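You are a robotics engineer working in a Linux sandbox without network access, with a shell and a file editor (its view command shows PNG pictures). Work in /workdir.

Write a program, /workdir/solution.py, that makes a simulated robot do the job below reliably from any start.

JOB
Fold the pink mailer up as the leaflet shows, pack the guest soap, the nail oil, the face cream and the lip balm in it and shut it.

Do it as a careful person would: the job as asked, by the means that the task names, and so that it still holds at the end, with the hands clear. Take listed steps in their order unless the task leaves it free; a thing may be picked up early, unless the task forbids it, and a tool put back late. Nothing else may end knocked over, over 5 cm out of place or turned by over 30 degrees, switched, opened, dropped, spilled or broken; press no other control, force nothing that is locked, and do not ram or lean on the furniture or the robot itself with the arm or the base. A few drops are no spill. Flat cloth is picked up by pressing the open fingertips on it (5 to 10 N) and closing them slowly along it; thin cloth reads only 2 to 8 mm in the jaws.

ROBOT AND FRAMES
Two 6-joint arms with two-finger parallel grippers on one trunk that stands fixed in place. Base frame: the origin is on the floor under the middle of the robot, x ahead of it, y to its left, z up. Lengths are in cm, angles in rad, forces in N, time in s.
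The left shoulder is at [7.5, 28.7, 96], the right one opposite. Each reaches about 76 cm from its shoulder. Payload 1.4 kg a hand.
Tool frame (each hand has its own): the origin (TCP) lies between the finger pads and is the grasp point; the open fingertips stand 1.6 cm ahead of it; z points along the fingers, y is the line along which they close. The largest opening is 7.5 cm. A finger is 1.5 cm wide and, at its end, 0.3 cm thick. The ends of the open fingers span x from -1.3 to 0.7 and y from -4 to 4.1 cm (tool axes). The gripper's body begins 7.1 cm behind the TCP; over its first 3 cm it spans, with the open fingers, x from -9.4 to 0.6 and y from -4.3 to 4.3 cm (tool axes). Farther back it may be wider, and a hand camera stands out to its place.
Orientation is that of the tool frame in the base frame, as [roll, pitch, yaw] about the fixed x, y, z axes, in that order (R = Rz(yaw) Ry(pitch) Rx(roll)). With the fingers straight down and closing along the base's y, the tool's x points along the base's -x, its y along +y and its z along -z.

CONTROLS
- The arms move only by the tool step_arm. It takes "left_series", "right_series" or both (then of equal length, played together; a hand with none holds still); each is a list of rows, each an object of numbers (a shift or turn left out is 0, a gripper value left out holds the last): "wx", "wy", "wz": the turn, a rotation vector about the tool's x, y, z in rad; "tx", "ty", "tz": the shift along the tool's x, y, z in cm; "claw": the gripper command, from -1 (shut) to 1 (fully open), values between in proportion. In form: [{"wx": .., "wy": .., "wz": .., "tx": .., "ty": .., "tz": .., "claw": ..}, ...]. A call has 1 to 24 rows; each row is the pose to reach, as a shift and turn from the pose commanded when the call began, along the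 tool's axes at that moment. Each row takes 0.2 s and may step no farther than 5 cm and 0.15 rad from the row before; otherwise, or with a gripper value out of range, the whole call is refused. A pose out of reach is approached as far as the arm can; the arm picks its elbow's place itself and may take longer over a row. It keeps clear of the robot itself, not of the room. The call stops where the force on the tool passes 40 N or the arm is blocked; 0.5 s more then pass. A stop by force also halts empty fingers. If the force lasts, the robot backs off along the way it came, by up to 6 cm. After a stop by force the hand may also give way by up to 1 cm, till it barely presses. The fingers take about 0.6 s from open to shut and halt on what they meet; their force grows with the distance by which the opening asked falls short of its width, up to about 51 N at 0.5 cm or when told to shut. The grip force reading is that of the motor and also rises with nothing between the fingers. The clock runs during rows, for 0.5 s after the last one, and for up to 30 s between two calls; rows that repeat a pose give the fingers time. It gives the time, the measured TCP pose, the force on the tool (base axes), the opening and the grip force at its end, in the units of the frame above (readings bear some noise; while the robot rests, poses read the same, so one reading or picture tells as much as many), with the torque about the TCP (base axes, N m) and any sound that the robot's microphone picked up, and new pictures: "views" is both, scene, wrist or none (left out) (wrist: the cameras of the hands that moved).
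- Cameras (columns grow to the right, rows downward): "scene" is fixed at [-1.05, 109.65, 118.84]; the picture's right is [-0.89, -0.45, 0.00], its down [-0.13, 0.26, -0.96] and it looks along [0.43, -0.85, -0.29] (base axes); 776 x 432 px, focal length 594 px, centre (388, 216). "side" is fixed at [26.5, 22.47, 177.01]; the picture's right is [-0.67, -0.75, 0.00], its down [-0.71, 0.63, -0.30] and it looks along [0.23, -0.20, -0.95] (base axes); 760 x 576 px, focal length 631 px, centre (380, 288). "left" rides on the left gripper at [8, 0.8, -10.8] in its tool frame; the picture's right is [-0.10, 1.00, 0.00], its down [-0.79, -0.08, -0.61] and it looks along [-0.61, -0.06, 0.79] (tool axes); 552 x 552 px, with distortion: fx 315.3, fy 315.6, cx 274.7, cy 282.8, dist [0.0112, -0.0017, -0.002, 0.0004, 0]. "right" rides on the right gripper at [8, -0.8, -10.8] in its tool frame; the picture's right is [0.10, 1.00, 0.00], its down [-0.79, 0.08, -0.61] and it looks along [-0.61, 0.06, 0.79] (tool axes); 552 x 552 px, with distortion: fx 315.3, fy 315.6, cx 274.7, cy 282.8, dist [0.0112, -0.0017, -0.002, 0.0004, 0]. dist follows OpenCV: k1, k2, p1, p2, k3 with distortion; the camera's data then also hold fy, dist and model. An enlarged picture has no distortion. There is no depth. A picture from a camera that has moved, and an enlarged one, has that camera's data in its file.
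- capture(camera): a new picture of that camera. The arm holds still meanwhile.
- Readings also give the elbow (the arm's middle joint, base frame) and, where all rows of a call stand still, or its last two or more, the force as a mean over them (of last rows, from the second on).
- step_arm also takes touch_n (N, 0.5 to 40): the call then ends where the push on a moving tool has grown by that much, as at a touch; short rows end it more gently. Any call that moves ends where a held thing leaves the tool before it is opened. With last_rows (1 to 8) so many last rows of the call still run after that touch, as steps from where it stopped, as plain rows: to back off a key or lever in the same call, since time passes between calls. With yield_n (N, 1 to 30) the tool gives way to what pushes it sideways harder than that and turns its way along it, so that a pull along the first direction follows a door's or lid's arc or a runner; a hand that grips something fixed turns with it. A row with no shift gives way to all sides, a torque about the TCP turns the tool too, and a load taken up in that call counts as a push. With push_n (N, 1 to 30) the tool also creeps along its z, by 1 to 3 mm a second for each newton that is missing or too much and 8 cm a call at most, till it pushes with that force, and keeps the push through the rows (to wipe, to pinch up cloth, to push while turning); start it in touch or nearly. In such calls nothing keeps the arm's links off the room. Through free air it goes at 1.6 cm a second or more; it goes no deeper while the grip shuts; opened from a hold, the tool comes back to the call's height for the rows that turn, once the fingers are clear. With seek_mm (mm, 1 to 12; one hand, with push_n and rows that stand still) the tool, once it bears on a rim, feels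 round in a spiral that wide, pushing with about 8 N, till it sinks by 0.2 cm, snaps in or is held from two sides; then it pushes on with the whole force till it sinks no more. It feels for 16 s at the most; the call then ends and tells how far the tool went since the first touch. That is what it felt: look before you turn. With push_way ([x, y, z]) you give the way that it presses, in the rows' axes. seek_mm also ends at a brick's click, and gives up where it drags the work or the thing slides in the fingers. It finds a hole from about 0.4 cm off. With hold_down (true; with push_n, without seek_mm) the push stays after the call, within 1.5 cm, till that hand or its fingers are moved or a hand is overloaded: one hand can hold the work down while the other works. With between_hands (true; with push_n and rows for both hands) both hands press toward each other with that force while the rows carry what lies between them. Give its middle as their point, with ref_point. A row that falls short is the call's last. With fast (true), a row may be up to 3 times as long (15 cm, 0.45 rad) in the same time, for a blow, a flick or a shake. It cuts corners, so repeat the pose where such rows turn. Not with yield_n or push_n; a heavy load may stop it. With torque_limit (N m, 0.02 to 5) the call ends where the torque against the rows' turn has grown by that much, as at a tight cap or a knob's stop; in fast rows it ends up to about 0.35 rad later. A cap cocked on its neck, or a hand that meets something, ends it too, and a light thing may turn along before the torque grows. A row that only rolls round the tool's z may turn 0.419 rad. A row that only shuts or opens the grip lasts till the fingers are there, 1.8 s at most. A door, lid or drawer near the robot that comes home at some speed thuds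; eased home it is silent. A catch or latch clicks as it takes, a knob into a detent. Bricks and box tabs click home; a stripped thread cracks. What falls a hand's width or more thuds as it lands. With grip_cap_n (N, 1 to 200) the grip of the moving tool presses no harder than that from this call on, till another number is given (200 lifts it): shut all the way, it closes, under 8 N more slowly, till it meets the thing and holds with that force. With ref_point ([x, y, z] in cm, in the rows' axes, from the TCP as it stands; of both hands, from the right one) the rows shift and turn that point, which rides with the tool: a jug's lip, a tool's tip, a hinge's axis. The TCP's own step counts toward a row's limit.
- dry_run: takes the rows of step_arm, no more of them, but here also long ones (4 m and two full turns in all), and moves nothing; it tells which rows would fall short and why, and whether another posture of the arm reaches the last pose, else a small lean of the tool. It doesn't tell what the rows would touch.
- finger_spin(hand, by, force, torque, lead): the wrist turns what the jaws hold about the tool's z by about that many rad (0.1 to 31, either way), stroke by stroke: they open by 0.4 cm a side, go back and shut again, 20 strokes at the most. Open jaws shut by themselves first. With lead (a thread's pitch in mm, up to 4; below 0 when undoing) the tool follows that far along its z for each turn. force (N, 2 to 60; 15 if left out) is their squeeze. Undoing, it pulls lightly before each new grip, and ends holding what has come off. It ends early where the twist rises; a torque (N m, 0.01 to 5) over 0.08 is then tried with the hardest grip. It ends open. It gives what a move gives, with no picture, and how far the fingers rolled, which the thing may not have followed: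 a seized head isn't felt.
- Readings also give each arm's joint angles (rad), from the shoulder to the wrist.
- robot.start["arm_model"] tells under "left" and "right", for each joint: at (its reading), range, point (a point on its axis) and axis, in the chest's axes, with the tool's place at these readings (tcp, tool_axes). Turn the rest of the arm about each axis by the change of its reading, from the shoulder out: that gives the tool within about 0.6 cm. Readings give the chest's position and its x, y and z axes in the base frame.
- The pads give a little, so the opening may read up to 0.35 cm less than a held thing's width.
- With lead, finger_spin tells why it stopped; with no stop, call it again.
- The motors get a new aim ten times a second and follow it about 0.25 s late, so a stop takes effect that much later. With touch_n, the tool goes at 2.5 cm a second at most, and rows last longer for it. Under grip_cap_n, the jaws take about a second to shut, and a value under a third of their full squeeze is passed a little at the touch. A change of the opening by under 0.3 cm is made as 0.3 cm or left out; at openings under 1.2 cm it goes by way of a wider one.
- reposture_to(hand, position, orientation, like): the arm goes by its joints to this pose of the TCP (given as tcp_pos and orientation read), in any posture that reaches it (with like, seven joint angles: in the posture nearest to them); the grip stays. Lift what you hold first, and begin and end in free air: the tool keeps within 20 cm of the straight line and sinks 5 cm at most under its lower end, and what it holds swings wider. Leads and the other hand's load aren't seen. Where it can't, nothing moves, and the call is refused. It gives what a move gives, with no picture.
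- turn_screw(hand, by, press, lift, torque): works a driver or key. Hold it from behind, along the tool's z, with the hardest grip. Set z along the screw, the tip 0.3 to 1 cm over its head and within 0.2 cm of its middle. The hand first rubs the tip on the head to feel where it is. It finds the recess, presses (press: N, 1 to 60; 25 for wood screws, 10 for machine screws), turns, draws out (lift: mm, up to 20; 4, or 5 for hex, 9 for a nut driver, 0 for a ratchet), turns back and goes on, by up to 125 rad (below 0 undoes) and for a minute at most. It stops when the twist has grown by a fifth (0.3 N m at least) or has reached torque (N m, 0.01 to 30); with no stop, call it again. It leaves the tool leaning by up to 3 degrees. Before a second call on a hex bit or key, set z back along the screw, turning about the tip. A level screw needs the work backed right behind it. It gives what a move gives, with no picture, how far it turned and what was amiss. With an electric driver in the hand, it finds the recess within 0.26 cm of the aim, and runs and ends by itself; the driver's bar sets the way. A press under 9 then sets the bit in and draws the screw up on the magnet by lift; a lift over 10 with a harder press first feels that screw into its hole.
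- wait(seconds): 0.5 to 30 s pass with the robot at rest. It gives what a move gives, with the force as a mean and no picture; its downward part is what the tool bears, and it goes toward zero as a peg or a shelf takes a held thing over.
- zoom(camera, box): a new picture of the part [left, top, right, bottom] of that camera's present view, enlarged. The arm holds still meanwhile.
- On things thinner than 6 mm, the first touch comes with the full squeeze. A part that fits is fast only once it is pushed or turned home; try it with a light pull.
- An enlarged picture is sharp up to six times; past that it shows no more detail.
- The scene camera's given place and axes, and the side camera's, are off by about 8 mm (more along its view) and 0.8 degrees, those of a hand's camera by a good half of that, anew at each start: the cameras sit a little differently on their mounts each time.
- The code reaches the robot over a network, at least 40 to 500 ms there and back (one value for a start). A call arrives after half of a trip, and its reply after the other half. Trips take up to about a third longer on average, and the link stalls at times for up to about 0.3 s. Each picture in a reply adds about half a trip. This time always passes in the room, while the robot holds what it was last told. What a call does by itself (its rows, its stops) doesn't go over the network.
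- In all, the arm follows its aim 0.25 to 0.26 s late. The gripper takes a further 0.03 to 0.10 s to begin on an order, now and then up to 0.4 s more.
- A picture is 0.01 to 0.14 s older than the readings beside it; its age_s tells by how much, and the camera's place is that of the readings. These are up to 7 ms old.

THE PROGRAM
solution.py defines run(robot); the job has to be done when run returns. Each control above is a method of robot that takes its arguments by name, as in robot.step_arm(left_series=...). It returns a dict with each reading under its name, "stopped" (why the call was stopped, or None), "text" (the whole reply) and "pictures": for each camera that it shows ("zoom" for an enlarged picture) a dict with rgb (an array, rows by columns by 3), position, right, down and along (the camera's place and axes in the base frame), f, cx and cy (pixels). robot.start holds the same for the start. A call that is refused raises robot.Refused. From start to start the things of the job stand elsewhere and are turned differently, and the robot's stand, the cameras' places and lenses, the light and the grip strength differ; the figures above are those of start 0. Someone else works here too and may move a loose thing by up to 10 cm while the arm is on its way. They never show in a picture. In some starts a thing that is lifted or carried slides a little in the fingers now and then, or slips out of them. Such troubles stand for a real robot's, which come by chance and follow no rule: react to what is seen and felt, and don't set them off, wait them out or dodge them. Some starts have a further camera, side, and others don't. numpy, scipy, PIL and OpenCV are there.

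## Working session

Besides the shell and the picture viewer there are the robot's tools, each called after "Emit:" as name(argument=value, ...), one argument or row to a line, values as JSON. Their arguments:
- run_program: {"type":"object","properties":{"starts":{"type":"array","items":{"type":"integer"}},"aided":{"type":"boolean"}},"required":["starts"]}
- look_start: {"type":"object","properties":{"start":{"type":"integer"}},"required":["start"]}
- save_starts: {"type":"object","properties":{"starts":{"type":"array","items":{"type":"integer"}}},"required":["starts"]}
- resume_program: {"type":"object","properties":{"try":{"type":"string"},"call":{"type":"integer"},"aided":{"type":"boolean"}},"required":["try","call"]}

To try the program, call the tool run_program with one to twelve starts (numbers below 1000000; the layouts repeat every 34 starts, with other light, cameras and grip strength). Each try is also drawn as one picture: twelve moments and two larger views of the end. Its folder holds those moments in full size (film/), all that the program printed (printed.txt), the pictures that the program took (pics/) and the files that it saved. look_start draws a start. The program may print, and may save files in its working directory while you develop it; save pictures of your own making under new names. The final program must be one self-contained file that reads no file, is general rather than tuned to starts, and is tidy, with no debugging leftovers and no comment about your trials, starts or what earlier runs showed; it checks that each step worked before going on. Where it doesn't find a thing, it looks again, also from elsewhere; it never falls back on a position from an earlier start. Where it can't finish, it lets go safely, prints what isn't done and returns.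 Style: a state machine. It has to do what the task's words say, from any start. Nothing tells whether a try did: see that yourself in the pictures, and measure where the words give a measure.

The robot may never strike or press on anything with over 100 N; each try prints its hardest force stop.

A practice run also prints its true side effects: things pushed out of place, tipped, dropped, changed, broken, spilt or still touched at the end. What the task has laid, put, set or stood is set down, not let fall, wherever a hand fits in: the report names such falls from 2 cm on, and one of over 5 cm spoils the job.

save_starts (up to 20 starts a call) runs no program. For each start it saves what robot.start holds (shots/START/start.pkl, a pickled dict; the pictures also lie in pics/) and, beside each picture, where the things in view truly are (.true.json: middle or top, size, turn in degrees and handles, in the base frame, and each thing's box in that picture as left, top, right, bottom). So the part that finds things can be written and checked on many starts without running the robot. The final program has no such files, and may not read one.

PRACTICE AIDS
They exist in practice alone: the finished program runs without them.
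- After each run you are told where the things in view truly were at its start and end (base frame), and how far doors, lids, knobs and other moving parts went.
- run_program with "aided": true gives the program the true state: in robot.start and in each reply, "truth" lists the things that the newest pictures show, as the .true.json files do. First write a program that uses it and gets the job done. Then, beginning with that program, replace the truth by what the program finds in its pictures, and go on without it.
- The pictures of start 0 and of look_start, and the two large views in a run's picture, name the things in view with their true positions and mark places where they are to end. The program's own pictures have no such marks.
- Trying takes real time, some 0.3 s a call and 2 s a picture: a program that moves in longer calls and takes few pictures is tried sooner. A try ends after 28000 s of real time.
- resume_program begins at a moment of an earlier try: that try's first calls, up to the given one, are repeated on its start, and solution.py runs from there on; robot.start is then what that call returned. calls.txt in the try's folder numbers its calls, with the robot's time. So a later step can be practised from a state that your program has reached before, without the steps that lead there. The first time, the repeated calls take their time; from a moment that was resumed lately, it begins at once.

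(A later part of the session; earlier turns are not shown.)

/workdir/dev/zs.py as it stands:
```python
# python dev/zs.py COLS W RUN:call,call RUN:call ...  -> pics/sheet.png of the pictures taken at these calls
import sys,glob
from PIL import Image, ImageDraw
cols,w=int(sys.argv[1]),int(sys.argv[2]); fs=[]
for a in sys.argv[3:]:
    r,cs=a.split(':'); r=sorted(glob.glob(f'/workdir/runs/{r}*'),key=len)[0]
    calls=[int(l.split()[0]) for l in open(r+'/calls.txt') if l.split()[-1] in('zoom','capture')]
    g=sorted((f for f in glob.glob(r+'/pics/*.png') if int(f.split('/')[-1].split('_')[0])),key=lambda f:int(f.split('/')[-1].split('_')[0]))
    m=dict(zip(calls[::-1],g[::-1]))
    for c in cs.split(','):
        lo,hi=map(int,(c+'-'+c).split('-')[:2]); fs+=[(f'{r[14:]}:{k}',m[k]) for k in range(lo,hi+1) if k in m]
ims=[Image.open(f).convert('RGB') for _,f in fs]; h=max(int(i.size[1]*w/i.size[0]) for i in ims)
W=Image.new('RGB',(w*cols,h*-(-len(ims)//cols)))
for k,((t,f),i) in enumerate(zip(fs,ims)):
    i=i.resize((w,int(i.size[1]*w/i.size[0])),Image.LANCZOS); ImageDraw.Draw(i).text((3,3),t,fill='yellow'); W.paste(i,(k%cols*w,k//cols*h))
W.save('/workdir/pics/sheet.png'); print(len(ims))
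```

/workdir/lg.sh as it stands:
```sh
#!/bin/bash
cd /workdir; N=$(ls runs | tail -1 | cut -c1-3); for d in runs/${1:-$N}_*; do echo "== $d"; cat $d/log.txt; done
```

Emit:
resume_program(
  try="037_start18",
  call=284,
  aided=true,
)

```text
start 18: the program ran to its end; ended at 798 s after 85 calls; force stops 0; side effects: none; picture: runs/038_start18/film.png
truly, at the start (base frame, cm): pink mailer middle [33.6, 25.7, 74.1], turned -81.0 degrees; guest soap middle [31.3, -7.9, 75.6], turned 0.0 degrees; pink mailer inside top [34.0, 25.8, 74.3], turned -81.0 degrees; nail oil middle [39.7, -17.9, 75.8], turned 0.0 degrees; face cream middle [40.0, -7.9, 75.9], turned 0.0 degrees; lip balm middle [31.0, -17.9, 75.4], turned 0.0 degrees; pink mailer right outer wall middle [35.5, 13.6, 74.1], turned to -0.0 degrees (shut 90.0, open 0.0); pink mailer right wall top middle [36.1, 10.4, 74.1], turned to 0.0 degrees (shut 90.0, open 0.0); pink mailer right back ear middle [43.7, 15.7, 74.1], turned to 0.0 degrees (shut 90.0, open 0.0); pink mailer right front ear middle [27.1, 13.0, 74.1], turned to -0.0 degrees (shut 90.0, open 0.0); pink mailer back wall middle [42.1, 27.1, 74.1], turned to -0.0 degrees (shut 90.0, open 0.0); pink mailer front wall middle [25.2, 24.4, 74.1], turned to 0.0 degrees (shut 90.0, open 0.0); gift goods board middle [35.5, -12.9, 74.3], turned 0.0 degrees; pink mailer right inner wall middle [36.6, 7.3, 74.1], turned to 0.0 degrees (shut 90.0, open 0.0); pink mailer right lid wing middle [52.1, 18.2, 74.1], turned to 0.0 degrees (shut 90.0, open 0.0); pink mailer lid middle [50.3, 28.4, 74.1], turned to -0.0 degrees (shut 90.0, open 0.0)
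truly, at the end (base frame, cm): pink mailer middle [41.8, 16.6, 74.1], turned -95.0 degrees; guest soap middle [31.3, -7.9, 75.6], turned 0.0 degrees; pink mailer inside top [42.2, 16.6, 74.3], turned -95.0 degrees; nail oil middle [39.7, -17.9, 75.8], turned 0.0 degrees; face cream middle [40.0, -7.9, 75.9], turned 0.0 degrees; lip balm middle [31.0, -17.9, 75.4], turned 0.0 degrees; pink mailer right inner wall middle [41.0, 6.5, 80.4], turned to 61.9 degrees (shut 90.0, open 0.0); pink mailer right wall top middle [40.8, 3.8, 79.0], turned to 44.5 degrees (shut 90.0, open 0.0); pink mailer right front ear middle [37.5, 7.8, 77.2], turned to 85.1 degrees (shut 90.0, open 0.0); pink mailer right outer wall middle [40.9, 5.5, 76.4], turned to 51.6 degrees (shut 90.0, open 0.0); pink mailer right back ear middle [44.7, 7.2, 77.3], turned to 85.2 degrees (shut 90.0, open 0.0); pink mailer right lid wing middle [48.3, 5.8, 85.4], turned to -0.0 degrees (shut 90.0, open 0.0); pink mailer front wall middle [35.8, 17.1, 77.0], turned to 82.4 degrees (shut 90.0, open 0.0); pink mailer lid middle [49.2, 16.1, 85.3], turned to -0.4 degrees (shut 90.0, open 0.0); pink mailer back wall middle [47.9, 16.2, 77.0], turned to 81.4 degrees (shut 90.0, open 0.0); pink mailer left front ear middle [39.0, 26.1, 77.2], turned to 85.1 degrees (shut 90.0, open 0.0)
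truly, parts that move: pink mailer right outer wall turns from 90 (shut) to 0 (open) degrees: -0 at the start, -0.1 to 90.9 on the way, 51.6 at the end; pink mailer right wall top turns from 90 (shut) to 0 (open) degrees: 0 at the start, -0.1 to 80.7 on the way, 44.5 at the end; pink mailer right back ear turns from 90 (shut) to 0 (open) degrees: 0 at the start, -10 to 144.4 on the way, 85.2 at the end; pink mailer right front ear turns from 90 (shut) to 0 (open) degrees: -0 at the start, -4.7 to 143.1 on the way, 85.1 at the end; pink mailer back wall turns from 90 (shut) to 0 (open) degrees: -0 at the start, -0 to 82.5 on the way, 81.4 at the end; pink mailer front wall turns from 90 (shut) to 0 (open) degrees: 0 at the start, 0 to 138.1 on the way, 82.4 at the end; pink mailer right inner wall turns from 90 (shut) to 0 (open) degrees: 0 at the start, -0.2 to 111.4 on the way, 61.9 at the end; pink mailer right lid wing turns from 90 (shut) to 0 (open) degrees: 0 at the start, -0.9 to 0.3 on the way, -0 at the end
```

```bash
cd /workdir; ./lg.sh | grep -v 'track\|CHECK\|  fit' | sed 's/ lw=[0-9]*//' | cut -c3-200
```

```text
 runs/038_start18
    4 l (35.68 24.48 -8.3) front=74 back=70 lfe=85 lbe=81 lo=28 rfe=84 rbe=85 ro=29 err [ 0.   0.1 -0. ] F [-1.4 -1.6  3.5] jaw 0.23
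    6 l (41.28 16.00 -6.1) front=72 back=70 lfe=85 lbe=81 lo=28 rfe=84 rbe=85 ro=29 err [-0.1  0.2  0. ] F [-0.2 -0.2  0.6] jaw 0.23
    8 l (41.24 16.00 -6.3) front=72 back=70 lfe=85 lbe=81 lo=28 rfe=84 rbe=85 ro=29 err [-0.   0.1  0. ] F [-0.3 -0.1  0.4] jaw 3.5
    10 l (41.24 16.00 -6.3) front=72 back=70 lfe=85 lbe=81 lo=28 rfe=84 rbe=85 ro=29 err [-0.1  0.1 -0.2] F [-0.2 -0.1  0.5] jaw 3.5
2s  true (40.38 15.46 -7.0) front=72 back=70 lfe=85 lbe=81 lo=28 rfe=84 rbe=85 ro=29 | est lt=3 
 plan left -1.58 [0.4,9.4,6.6] up[0,3,9] cam[0,9,-3] hold [0.6,-9.0,1.7] up[-6,0,8] cam[-8,0,-6] 0.0 call 15
    19 r (41.23 15.99 -6.2) front=72 back=70 lfe=85 rfe=84 rbe=85 ro=29 err [-0.   0.   0.2] F [ 0.4  0.1 -0.8] jaw 3.5
    22 l (41.23 16.00 -6.4) lfe=85 lbe=81 lo=28 rfe=84 rbe=85 ro=29 err [-0.1 -0.1  0. ] F [-0.2  0.1  0.4] jaw 7.5
    24 l (41.23 16.00 -6.4) lfe=84 lbe=80 lo=28 rfe=84 rbe=85 ro=29 err [-0.4  0.1 -0.2] F [ 0.1 -0.4 -5.4] jaw 3.5
    26 r (41.23 16.00 -6.4) lfe=84 lbe=80 lo=28 rfe=90 rbe=90 ro=29 err [-0.5 -0.4 -0.8] F [ -0.2  -0.6 -13.8] jaw 0.21
    29 l (41.23 16.00 -6.4) lfe=90 lo=90 lt=14 li=12 rfe=90 rbe=90 ro=29 err [0.3 0.1 0.3] F [ 0.1 -1.5 -1.6] jaw 4.99
    31 l (41.23 16.00 -6.4) lfe=90 lbe=93 lo=90 lt=41 li=14 rfe=90 rbe=90 ro=29 err [ 0.5 -0.1  0.3] F [-0.7 -0.5 -1.4] jaw 4.99
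    33 l (41.23 16.00 -6.4) lfe=90 lbe=96 lo=90 lt=61 li=21 rfe=90 rbe=90 ro=29 err [ 0.7 -0.2  0.4] F [-1.1  0.6 -1.8] jaw 4.99
    35 l (41.23 16.00 -6.4) lfe=89 lbe=93 lo=89 lt=64 li=47 rfe=90 rbe=90 ro=29 err [ 1.  -0.   0.6] F [-2.1  1.2 -0.9] jaw 4.99
    37 l (41.23 16.00 -6.4) lfe=89 lbe=89 lo=88 lt=57 li=80 rfe=90 rbe=90 ro=29 err [1.1 0.1 0.7] F [-1.4  1.5 -1.4] jaw 4.99
    39 l (41.23 16.00 -6.4) lfe=89 lbe=89 lo=88 lt=53 li=92 rfe=88 rbe=88 ro=29 err [ 1.3 -0.2  1.2] F [ 1.8  2.9 -5.9] jaw 5.01
    41 l (41.23 16.00 -6.4) lfe=89 lbe=89 lo=89 lt=49 li=104 rfe=86 rbe=86 ro=29 err [ 1.6 -0.6  1.5] F [ 2.5  3.6 -7.2] jaw 2.69
    43 l (41.27 16.00 -6.4) lfe=90 lbe=90 lo=90 lt=51 li=123 rfe=85 rbe=84 ro=29 err [ 0.4 -0.2  0.6] F [ 1.6  0.6 -4.2] jaw 1.13
    46 l (41.27 16.03 -6.5) lfe=85 lbe=82 lo=51 lt=32 li=68 rfe=84 rbe=84 ro=29 err [-0.2 -0.2 -0.1] F [-0.1  0.6  0.4] jaw 3.98
1s  true (40.64 15.79 -6.8) lfe=85 lo=51 lt=32 li=68 rfe=85 rbe=86 ro=29 | est front=87 back=88 lbe=81 
 plan right -1.64 [0.2,-9.3,5.8] up[0,-3,10] cam[0,-10,-3] hold [0.6,9.0,1.7] up[-6,0,8] cam[-8,0,-6] 0.0 call 50
    54 l (42.00 15.79 -8.1) front=82 back=79 lfe=85 lbe=73 lo=40 lt=39 li=80 err [2.8 0.6 2.6] F [ 1.7 -1.4 -7.3] jaw 3.5
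    57 r (42.00 15.73 -8.0) lfe=85 lbe=73 lo=39 lt=39 li=80 rfe=85 rbe=86 ro=29 err [ 0.1 -0.1  0.2] F [ 0.1  0.3 -0.6] jaw 3.89
    59 r (41.93 15.73 -8.3) lfe=85 lbe=74 lo=38 lt=40 li=81 rfe=77 rbe=81 ro=26 err [-0.1 -0.9 -0.3] F [ 0.3  1.6 -6.7] jaw 3.06
    61 l (41.90 14.97 -8.6) lfe=85 lbe=42 lt=26 li=98 rfe=85 rbe=88 ro=24 err [2.3 2.1 1.9] F [ -0.8  -3.4 -17.5] jaw 0.74
    64 r (42.00 14.97 -8.1) lfe=85 lbe=47 lo=6 lt=12 li=111 rfe=92 ro=91 rt=26 ri=12 err [ 0.4 -0.5  0.1] F [-0.3  2.1 -1.2] jaw 4.99
    66 r (42.00 14.97 -8.1) lfe=85 lbe=47 lo=6 lt=12 li=112 rfe=94 rbe=97 ro=91 rt=62 ri=11 err [ 0.6 -0.7 -0.1] F [-0.7  2.  -1.7] jaw 4.99
    68 r (42.00 14.90 -8.0) lfe=85 lbe=45 lo=4 lt=12 li=112 rfe=95 rbe=95 ro=91 rt=74 ri=21 err [ 0.6 -1.2  0.1] F [-0.4  2.1 -3.2] jaw 4.99
    70 r (42.00 14.90 -8.0) lfe=85 lbe=39 lt=12 li=112 rfe=96 rbe=90 ro=90 rt=79 ri=31 err [ 0.6 -1.9  0.1] F [-0.5  1.9 -3.5] jaw 4.99
    72 r (42.00 14.90 -8.0) lfe=85 lbe=39 lt=11 li=112 rfe=95 rbe=90 ro=90 rt=79 ri=46 err [ 0.5 -1.6  0.2] F [-0.3  0.8 -3.2] jaw 4.99
    74 r (42.00 14.90 -8.0) lfe=85 lbe=39 lt=11 li=112 rfe=93 rbe=90 ro=90 rt=80 ri=64 err [ 0.4 -1.4 -0.5] F [-1.3 -0.8 -0.6] jaw 4.99
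    76 r (42.00 14.90 -8.0) lfe=85 lbe=41 lt=9 li=114 rfe=89 rbe=89 ro=89 rt=81 ri=81 err [ 0.2 -2.  -0.6] F [-0.7 -0.1 -0.4] jaw 2.83
    78 r (42.07 14.87 -7.7) lfe=85 lbe=40 lt=9 li=114 rfe=90 rbe=90 ro=90 rt=69 ri=111 err [-0.1 -1.3 -0.6] F [0.  1.3 0.4] jaw 0.92
    81 r (42.10 15.03 -7.6) lfe=85 lbe=52 lo=11 lt=6 li=118 rfe=87 rbe=87 ro=77 rt=49 ri=69 err [-0.1  0.3 -0.4] F [ 0.2 -0.7  1. ] jaw 3.98
8s  true (40.66 14.19 -4.7) lfe=85 lbe=66 lo=24 li=74 rfe=87 rbe=87 ro=79 rt=47 ri=66 | est base=3 front=89 back=87 lid=-4 lt=32 
```

```bash
cd /workdir && python dev/zs.py 3 560 038_start18:22,24,26,33,39,76
```

```text
Traceback (most recent call last):
  File "/workdir/dev/zs.py", line 12, in <module>
    ims=[Image.open(f).convert('RGB') for _,f in fs]; h=max(int(i.size[1]*w/i.size[0]) for i in ims)
                                                        ~~~^^^^^^^^^^^^^^^^^^^^^^^^^^^^^^^^^^^^^^^^^
ValueError: max() iterable argument is empty
```

```bash
cd /workdir && ls runs/038_start18/pics | head -3; python dev/zs.py 3 560 038_start18:306,308,310,317,323,360
```

```text
328_left.json
328_left.png
331_scene.json
6
```

View /workdir/pics/sheet.png

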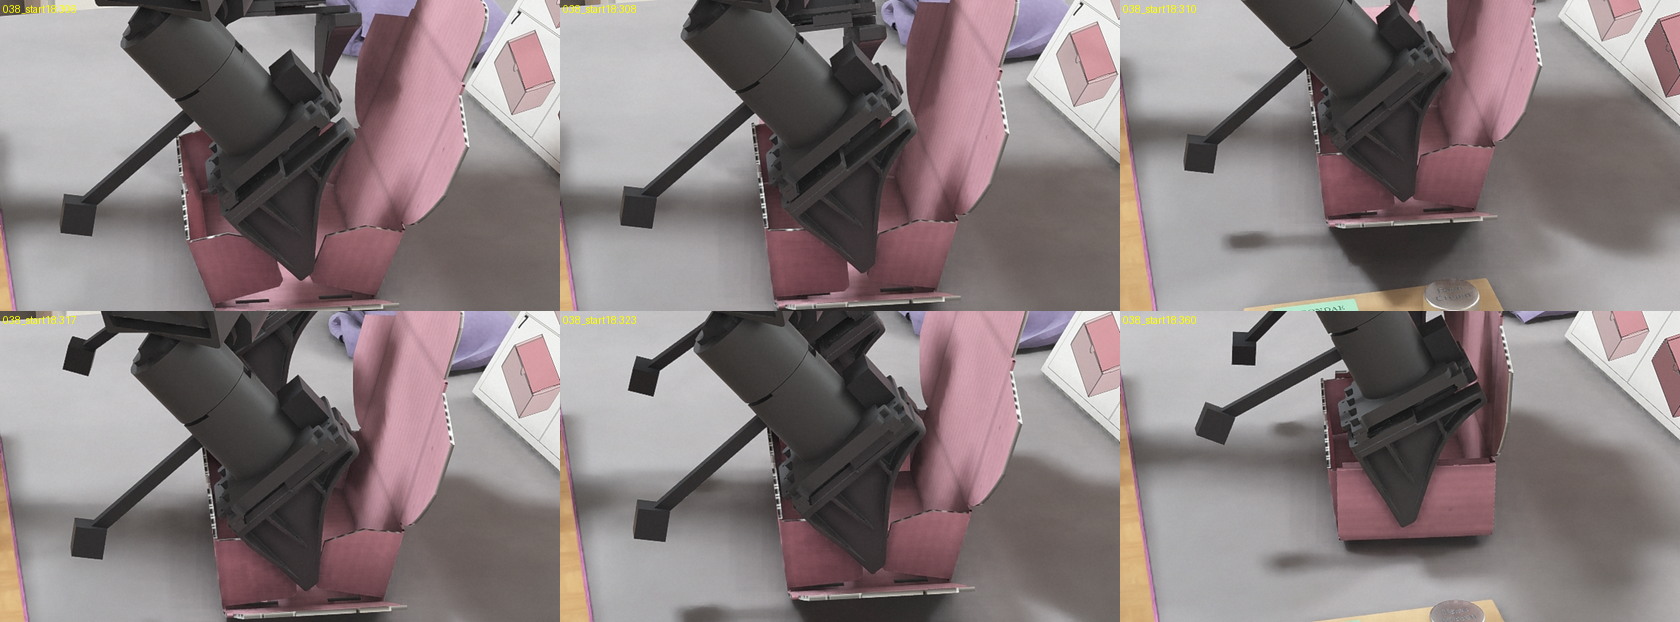

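```bash
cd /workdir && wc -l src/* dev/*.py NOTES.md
```

```text
   208 src/a_base.py
   158 src/b_box.py
   272 src/c_vision.py
   119 src/d_room.py
   196 src/e_rig.py
   370 src/f_strokes.py
   129 src/g_plan.py
   220 src/h_bench.py
    35 dev/armfit.py
    24 dev/armfit2.py
    25 dev/box.py
    19 dev/cam.py
    58 dev/dbg.py
    69 dev/devc.py
    16 dev/e1.py
    12 dev/e2.py
    17 dev/e3.py
    23 dev/e4.py
    25 dev/e5.py
    27 dev/e6.py
    17 dev/e7.py
    32 dev/e8.py
    15 dev/ed.py
    51 dev/f1.py
     5 dev/f2.py
    24 dev/f3.py
    18 dev/f4.py
    29 dev/f5.py
    27 dev/f6.py
     6 dev/f7.py
    26 dev/fake.py
    15 dev/g1.py
    20 dev/g2.py
    13 dev/head.py
    30 dev/kin.py
    28 dev/m.py
    18 dev/off.py
    97 dev/pnp.py
    15 dev/r.py
    12 dev/sheet.py
    15 dev/t0.py
     6 dev/t1.py
     6 dev/t2.py
     8 dev/t3.py
    13 dev/tool_starts.py
    10 dev/tw.py
   131 dev/twin.py
    69 dev/x.py
    16 dev/zs.py
    68 NOTES.md
  2862 total
```

```bash
cd /workdir && cat src/f_strokes.py
```

```text
# ---------------------------------------------------------------- strokes

def hand_pose(at, heading=0, lean=0, pitch=0, twist=0, outer=0):
    """The tool poses that put the fingertips at a point; angles are in degrees.

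    The heading (from v) tells which way is outward. The hand leans that way, pitches in the plane of its
    fingers and twists about its own axis. The point lies `outer` cm outward of the middle between the tips.
    """
    corner = 0.6 * np.abs(np.sin(pitch * DEG))
    return (shift(*np.transpose(at)) @ turn(EZ, heading * DEG) @ turn(EX, -lean * DEG) @ shift(0, -outer, corner)
            @ turn(EY, pitch * DEG) @ shift(z=TIP) @ turn(EZ, twist * DEG) @ DOWN)


def spot(u, v, z):
    return np.column_stack(np.broadcast_arrays(u, v, z))


def steps(first, last, most):
    """Evenly spaced values after the first, up to the last."""
    return np.linspace(first, last, int(np.ceil(abs(last - first) / most)) + 1)[1:]


def heading_of(direction):
    return np.arctan2(-direction[0], direction[1]) / DEG


def rest_angle(angle, dwell=0.0):
    """Where a crease springs back to after it was held at an angle for so long."""
    return (0.66 - 0.12 * np.exp(-dwell / 7)) * (angle - 12)


def effort(rest, angle):
    """The share of its full moment with which a crease that rests at one angle resists being held at another."""
    return np.clip((angle - rest) / (12 + 0.6 * rest), -1, 1)


def card_gaps(mailer, poses, openings, touched=(), behind=0.0):
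    """How far hands stay from the card, but for fingertips on the touched panels; gaps near the tips count for more."""
    back, radii = BEHIND_TIP[:len(HAND_BALLS)], HAND_BALLS[:, 3]
    balls = hand_balls(mailer.pose @ poses, openings)
    distance = np.minimum(mailer.distance(balls, [name for name in NAMES if name not in touched]),
                          np.where(back > behind, mailer.distance(balls, touched), np.inf))
    return ((distance - radii) * np.clip(7 / back, 1, 3)).min(-1)


@dataclasses.dataclass
class Key:
    """A moment of a stroke: the mailer's shape, and pose, opening and push for each of the stroke's ways."""
    shape: Mailer
    pose: np.ndarray = None
    opening: np.ndarray = 0.0
    force: np.ndarray = 0.0
    touched: tuple = ()
    behind: float = 4.5
    pace: float = 1.0
    dwell: float = 0.0
    held: int = -1  # the key that the other hand's hold has come to; 0 without a hold
    steered: bool = False


class Stroke:
    """Many ways for a hand to make one stroke on the mailer, while the other hand may hold it down."""

    def __init__(self, mailer, random, count, **first):
        self.mailer, self.random, self.count = mailer, random, count
        self.holding = lambda: holding_down(self, (-11, -21), (22, 21))
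        self.latest, self.keys = Key(mailer, **first), []
        self.gaps, self.costs = np.full(count, 9.0), np.zeros(count)

    def between(self, low, high):
        return self.random.uniform(low, high, self.count)

    def either(self, *values):
        return self.random.choice(values, self.count)

    def add(self, **changes):
        key = self.latest = dataclasses.replace(self.latest, **{'dwell': 0.0, **changes})
        key.opening, key.force = np.broadcast_to(key.opening, self.count), np.broadcast_to(key.force, (self.count, 3))
        self.keys.append(key)
        if changes.keys() & {'shape', 'pose', 'opening'}:
            self.keep_clear(key.shape)

    def keep_clear(self, shape):
        key, clear = self.latest, self.gaps > 0
        gaps = card_gaps(shape, key.pose[clear], key.opening[clear], key.touched, key.behind)
        self.gaps[clear] = np.minimum(self.gaps[clear], gaps)

    def leg(self, way, k):
        """The poses, openings and forces of the rows that lead to key k."""
        last, key = self.keys[k - 1:k + 1]
        begin, end = last.pose[way] @ shift(z=TIP), key.pose[way] @ shift(z=TIP)
        move = as_six(inv(begin) @ end)
        size = max(np.linalg.norm(move[:3]), np.linalg.norm(move[3:]) / 0.1, abs(key.opening[way] - last.opening[way]) / 1.2,
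                   np.linalg.norm(key.force[way] - last.force[way]) / 2.5, 0.01)
        count = [np.ceil(size / key.pace)]
        return (np.array([begin @ nudge(six) @ shift(z=-TIP) for six in subdivided([0 * move, move], count)]),
                subdivided([last.opening[way], key.opening[way]], count), subdivided([last.force[way], key.force[way]], count))


def holding_down(work, low, high):
    """Both fingertips press on card between two corners that stays flat while the other hand works."""
    shapes = sorted((key.shape for key in work.keys if key.held), key=lambda shape: -shape.angles.sum())
    flat = np.flatnonzero(np.all([shape.frames()[:, 2, 2] > np.cos(8 * DEG) for shape in shapes], 0))
    ways = work.random.uniform([*low, -180, -56, 2], [*high, 180, 30, 7], (80000, 5))
    for x, y in itertools.product((-1, 1), (-1j, 1j)):
        corner = ways[:, :2] @ [1, 1j] + (x + y * (ways[:, 4] / 2 + 0.7)) * np.exp(1j * ways[:, 2] * DEG)
        ways = ways[np.isin(panel_at(np.c_[corner.real, corner.imag]), flat)]
    u, v, heading, pitch, opening = ways[:10000].T
    stroke = Stroke(work.mailer, work.random, len(u), touched=np.array(NAMES)[flat], behind=6, opening=opening, pace=0.7)
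    stroke.costs += np.maximum(np.maximum(np.abs(u) - HALF_DEPTH, np.abs(v) - HALF_WIDTH), 0) / 80
    for height in (3, 0):
        stroke.add(pose=hand_pose(spot(u, v, CARD + height), heading, 0, pitch))
    stroke.add(force=-19 * EZ, pace=1.3)
    for shape in shapes[::2]:
        stroke.keep_clear(shape)
    return stroke


class Hook(Stroke):
    """The pad of the outer finger catches the edge of a panel and takes it along as a level crease folds."""

    def aim(self, crease, panel, edge, leans, pitches=(-50, 50), lying='base'):
        self.crease, self.panel, self.edge, self.lying = crease, panel, edge, lying
        self.away = np.cross(EZ, CREASE_AXIS[NAMES.index(panel)])
        self.lean, self.pitch, self.twist = self.between(*leans), self.between(*pitches), self.either(0, 180)
        self.costs += np.abs(self.pitch) / pitches[1] / 3

    def move(self, angle, depth, push=0.0, squeeze=None, down=0.0, gap=0.0, raised=0.0, **changes):
        """The edge lies so deep on the pad, which pushes across the card, squeezes along it and presses down."""
        shape = self.mailer.changed({self.crease: angle}, lying=self.lying)
        opening = np.interp(angle, [15, 50], [WIDE, 2.5])
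        frame = shape.frame(self.panel)
        along, normal = frame[:3, :3] @ self.away, frame[:3, 2]
        rise = np.arctan2(along[2], along @ self.away)
        slope = np.maximum((90 - self.lean) * DEG, rise)[:, None]
        tip = (apply(frame, self.edge) - depth * (np.cos(slope) * self.away + np.sin(slope) * EZ)
               - CARD / 2 * normal + gap * self.away + raised * EZ)
        lever = ((self.edge - CREASE_AT[NAMES.index(self.crease)]) @ self.away)[:, None] - depth * (slope == rise)
        push = push * CREASE_MOMENT[self.crease] / lever
        if squeeze is None:
            squeeze = push * np.tan(np.maximum(slope - rise + np.interp(angle, [60, 90, 125, 150], [-15, 15, 25, 15]) * DEG, 0))
        self.add(shape=shape, pose=hand_pose(tip, heading_of(self.away), self.lean, self.pitch, self.twist, opening / 2),
                 opening=opening, force=push * normal - squeeze * along - down * EZ, **changes)

    def fold(self, angle, depth, dwell):
        """Folds the crease to an angle, and goes back with it till it is at rest."""
        start = self.mailer[self.crease]
        rest = max(rest_angle(angle, dwell), start)
        self.move(start, depth, gap=depth, raised=depth + 2)
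        self.move(start, depth, gap=depth)
        for now in np.r_[start, steps(start, angle, 17)]:
            self.move(now, depth, effort(start, now), pace=0.9, dwell=dwell * (now == angle), steered=now > start)
        for now in steps(angle, rest, 25):
            self.move(now, depth, effort(rest, now), pace=1.0, steered=False)
        self.move(rest, depth, gap=2.0)
        self.move(rest, depth, gap=2.5, raised=depth + 2.5, pace=1.5)
        return self


def front_edge(stroke):
    return spot(-11.43, stroke.between(2.8, 7.3) * stroke.either(-1, 1), 0)


def turning_page(mailer, random):
    """With the lid held down, the front is lifted like a page, which breaks the back crease.

    The fingers then take the front wall and set it down upright, which breaks its crease too.
    """
    stroke = Hook(mailer, random, 1200, touched=('front', 'base'))
    stroke.aim('back', 'front', front_edge(stroke), (6, 12), (-35, 35), 'back')
    stroke.holding = lambda: holding_down(stroke, (8, -12), (14, 12))

    def grip(back, front, opening=0.0, outer=0.0, lying='back', **changes):
        shape = mailer.changed({'back': back, 'front': front}, lying=lying)
        pose = hand_pose(stroke.edge + 2.8 * EX, heading_of(-EX), 90, stroke.pitch, stroke.twist, outer)
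        stroke.add(shape=shape, pose=shape.frame('front') @ pose, opening=opening, **changes)

    start = max(mailer['back'], 9)
    if mailer['back'] < 7:
        stroke.move(0, 0, gap=0.35, raised=2.5)
        stroke.move(0, 0, gap=0.35, pace=0.7)
        stroke.move(0, 0, gap=0.35, down=2.5)
        stroke.move(0, 0, squeeze=2.5, down=2.5, pace=0.4)
        stroke.move(0, 0, squeeze=7, down=5.5, pace=0.8, dwell=0.1)
        stroke.move(0, 0, squeeze=7, pace=1.5)
        stroke.move(12, 0, 1, squeeze=7)
        stroke.move(32, 0, 1, squeeze=6.5, dwell=0.1)
        stroke.move(12, 0, squeeze=1)
        stroke.move(12, 0, gap=1.2)
    else:
        stroke.move(start, 2, gap=1.5, raised=4.5)
    stroke.move(start, 2, gap=1.2, pace=0.8)
    stroke.move(start, 2, squeeze=1.5)
    for now in steps(start, 62, 15):
        stroke.move(now, 2, effort(start, now), dwell=0.1 * (now == 62))
    grip(78, 0, 2.5, 1.1, behind=6, force=[2, 0, 0])
    grip(78, 0, dwell=5)
    grip(58, 30, force=0.0)
    grip(35, 55)
    grip(0, 90, held=0)
    grip(35, 110, lying='base', dwell=6)
    grip(35, 80, lying='base')
    stroke.add(shape=mailer.changed({'back': 35, 'front': 60}), opening=4.5)
    stroke.add(pose=stroke.latest.pose @ shift(z=-5))
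    return stroke


def raising_front(mailer, random, angle, dwell):
    stroke = Hook(mailer, random, 600, touched=('front',))
    stroke.aim('front', 'front', front_edge(stroke), (45 - min(mailer['front'], 60), 30))
    return stroke.fold(angle, 1.2, dwell)


def raising_back(mailer, random, angle, dwell):
    """The back wall is folded by way of a wing of the lid, whose creases are still stiff."""
    stroke = Hook(mailer, random, 3000, touched=('left wing', 'right wing'))
    share = stroke.between(0.45, 0.7)
    edge = spot(21.65 - 1.72 * share, stroke.either(-1, 1) * (8.2 + 4.87 * share), 0)
    stroke.aim('back', 'lid', edge, (25 - min(mailer['back'], 60), 45))
    return stroke.fold(angle, 2.4, dwell)


class Pinch(Stroke):
    """The fingers take a panel by its faces and move with it."""

    def take(self, panel, at, away, pitches, depth, opening=3.5):
        self.panel, self.away, self.depth = panel, away, depth
        self.pitch = self.between(*pitches)
        self.grip = hand_pose(at - depth * away, heading_of(away), 90, self.pitch, self.either(0, 180))
        self.move(self.mailer, depth + 2.5, opening=opening, touched=(panel,), behind=depth + 3)
        self.move(self.mailer)
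        self.add(opening=0.0, dwell=0.4)

    def move(self, shape, drawn=0.0, **changes):
        self.add(shape=shape, pose=shape.frame(self.panel) @ shift(*drawn * self.away) @ self.grip, **changes)

    def leave(self):
        self.add(opening=self.keys[0].opening, force=0.0, dwell=0.2, pace=1.0)
        self.move(self.latest.shape, self.depth + 2.5)
        return self


def taking_front(mailer, random, count=100):
    stroke = Pinch(mailer, random, count, held=0)
    stroke.take('front', spot(-11.43, stroke.between(-6, 6), 0), -EX, (-50, 50), 2.8)
    stroke.costs += np.abs(stroke.pitch) / 150
    return stroke


def tilting(mailer, random, side, angle):
    """The mailer is tilted onto a side flap, which the table so bends up."""
    stroke, name = taking_front(mailer, random, 500), f'{side} outer'
    rest = rest_angle(angle, 5)
    for now in np.r_[steps(0, angle, 15), steps(angle, 0, 15)]:
        stroke.move(mailer.changed({name: now}, lying=name), dwell=5 * (now == angle))
    stroke.latest.shape = mailer.changed({name: rest})
    return stroke.leave()


def folding_ear(mailer, random, name, angle, dwell):
    return pushing(mailer, random, name, 4.2, (6.8, 7.7) if 'back' in name else (-7.7, -6.8), angle, dwell)


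def pushing(mailer, random, name, radius, along, angle, dwell):
    """The tip of the shut fingers pushes a panel to an angle and lets it spring back."""
    stroke = Stroke(mailer, random, 30000, touched=(name,), behind=1.5)
    along, start = stroke.between(*along), mailer[name]
    way = np.sign(angle - start)
    rest = max(rest_angle(angle, dwell), start) if way > 0 else start
    first = np.array([stroke.between(-80, 80), stroke.between(-80, 80), stroke.between(-180, 180)])
    change = random.normal(0, abs(angle - start) / 4, first.shape)
    stroke.costs += np.linalg.norm(change, axis=0) / 400

    def move(now, push=0.0, gap=0.0, drawn=0.0, **changes):
        lean, pitch, twist = first + change * (now - start) / (angle - start)
        pose = turn(EX, -lean * DEG) @ turn(EY, pitch * DEG) @ turn(EZ, twist * DEG)
        middle = mailer.by_crease(name, along, radius, now, -CARD / 2)
        normal = (mailer.by_crease(name, along, radius, now, way - CARD / 2) - middle)[0]
        offset = gap + CARD / 2 + np.abs(normal @ pose[:, :3, :3]) @ [0.6, 0.3, 0]
        stroke.add(shape=mailer.changed({name: now}), **changes,
                   force=-normal * abs(push) * CREASE_MOMENT[name] / radius,
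                   pose=shift(*(middle + np.outer(offset, normal)).T) @ pose @ shift(z=TIP + drawn) @ DOWN)

    move(start, gap=1.2, drawn=5)
    move(start, gap=1.2)
    for now in np.r_[start, steps(start, angle, 20)]:
        move(now, effort(start, now), pace=0.6, dwell=dwell * (now == angle))
    for now in steps(angle, rest, 25):
        move(now, effort(rest, now), pace=0.7)
    move(rest, gap=1.2)
    move(rest, gap=1.2, drawn=5, pace=1.2)
    return stroke


def holding_ears(work, side):
    """The fingers pinch the two ears of a side to each other, which keeps the front and the back wall as they are."""
    stroke = Stroke(work.mailer, work.random, 600, touched=[name for name in NAMES if side in name and 'wing' not in name], behind=7.5)
    pitch, flip = stroke.between(-40, 40), stroke.either(1, -1)
    stroke.costs += np.abs(pitch) / 150
    grip = hand_pose((0, 9 * SIDE[side], 3.0), 0, 0, pitch, 90 - 90 * flip) @ shift(0.6, 0, 1.7)
    stroke.add(pose=shift(z=6.5) @ grip, opening=3.5)
    stroke.add(pose=shift(z=1.2) @ grip)
    stroke.keep_clear(work.mailer.changed({wall: 92 for wall in WALLS}))
    stroke.add(pose=grip, opening=1.5)
    stroke.add(opening=0.0 if work.mailer[f'{side} outer'] < 70 else 0.6, pace=0.3)
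    stroke.add(force=-15 * EZ, pace=1.3)
    return stroke


def standing_walls(stroke, side):
    """A fingertip presses on the slope of each ear of a side, which stands the front and the back wall upright."""
    mailer, ears = stroke.mailer, [f'{side} {wall} ear' for wall in WALLS]
    pitch, twist = stroke.between(-25, 25), stroke.either(0, 180)
    stroke.costs += np.abs(pitch) / 100
    points = [spot(end * (11.05 - 1.4 * share), SIDE[side] * (11.7 + 2.52 * share), 0)
              for end, share in ((-1, stroke.between(0.35, 0.55)), (1, stroke.between(0.15, 0.45)))]

    def move(share, force=0.0, raised=0.0, **changes):
        shape = mailer.changed({wall: mailer[wall] + share * (92 - mailer[wall]) for wall in WALLS})
        front, back = (apply(shape.frame(ear), point) for ear, point in zip(ears, points))
        way = unit(front - back)
        pose = hand_pose((front + back) / 2 + raised * EZ, heading_of(way.T), -np.arcsin(way[:, 2]) / DEG, pitch, twist)
        stroke.add(shape=shape, pose=pose, opening=np.linalg.norm(front - back, axis=1) - 0.6, force=-force * EZ, **changes)

    move(0, raised=3, touched=ears, behind=2.5, held=1)
    move(0, raised=0.5, pace=0.7, steered=True)
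    move(0, 0.5, steered=False)
    move(0, 6, pace=0.5)
    move(0.5, 6, pace=0.4)
    move(1, 6, dwell=0.1)
    move(1, raised=4, steered=False, held=-1, pace=1.0)


def rolling_side(mailer, random, side):
    """The inner finger pushes a side flap up and over the ears, then both fingers close on the double wall."""
    names, s = [f'{side} {part}' for part in ('outer', 'top', 'inner')], SIDE[side]
    upright = mailer.changed({wall: 90 for wall in WALLS})
    stroke = Stroke(mailer, random, 2500)
    stroke.holding = lambda: holding_ears(stroke, OTHER[side])
    standing_walls(stroke, side)
    u, pitch, twist, slant = stroke.between(-1, 1.5), stroke.between(-45, 45), stroke.either(0, 180), stroke.between(15, 40)

    def move(angles, push, opening=5.0, offset=0j, **changes):
        shape, rise = upright.changed(zip(names, angles)), sum(angles)
        lean = slant * np.interp(rise, [100, 220], [1, 0])
        edge = shape.frame(names[2]) @ [0, s * 21.37, -CARD / 2, 1]
        tip = complex(s * edge[1], edge[2]) + offset - 1.3 * np.exp(1j * np.maximum(90 - lean, rise) * DEG)
        force = 1j * push * np.exp(1j * rise * DEG)
        pose = hand_pose(spot(u, s * tip.real, tip.imag), heading_of(s * EY), lean, pitch, twist, -opening / 2 - np.interp(rise, [150, 190], [0.3, 0]))
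        stroke.add(shape=shape, pose=pose, opening=opening, force=[0, s * force.real, force.imag], **changes)

    start = np.array([mailer[name] for name in names])
    move(start, 0, 0, 2.5 + 4j, touched=names, behind=4.5, pace=1.4)
    move(start, 0, 0, 2.0, pace=1.0)
    for now in np.r_[start[0], steps(start[0], 90, 15)]:
        move((now, *start[1:] + 5 * (now > start[0])), 0.8, np.interp(now, [45, 90], [0, 5]), pace=0.8)
    move((91, 22, 8), 1.6, pace=0.7, steered=True)
    move((91, 45, 12), 1.8)
    move((90, 70, 16), 2.0)
    move((89, 88, 25), 2.0)
    move((89, 92, 45), 2.2)
    move((90, 92, 62), 2.5)
    move((90, 90, 75), 2.5, 2.8)
    move((90, 90, 90), 2, 1.5, touched=[name for name in NAMES if side in name], steered=False)
    move((90, 90, 90), 0, 0.9, dwell=2)
    move((90, 90, 90), 0, 4.0, -1.5, pace=1.0)
    move((90, 90, 90), 0, 4.0, -1.5 + 7j)
    return stroke
```

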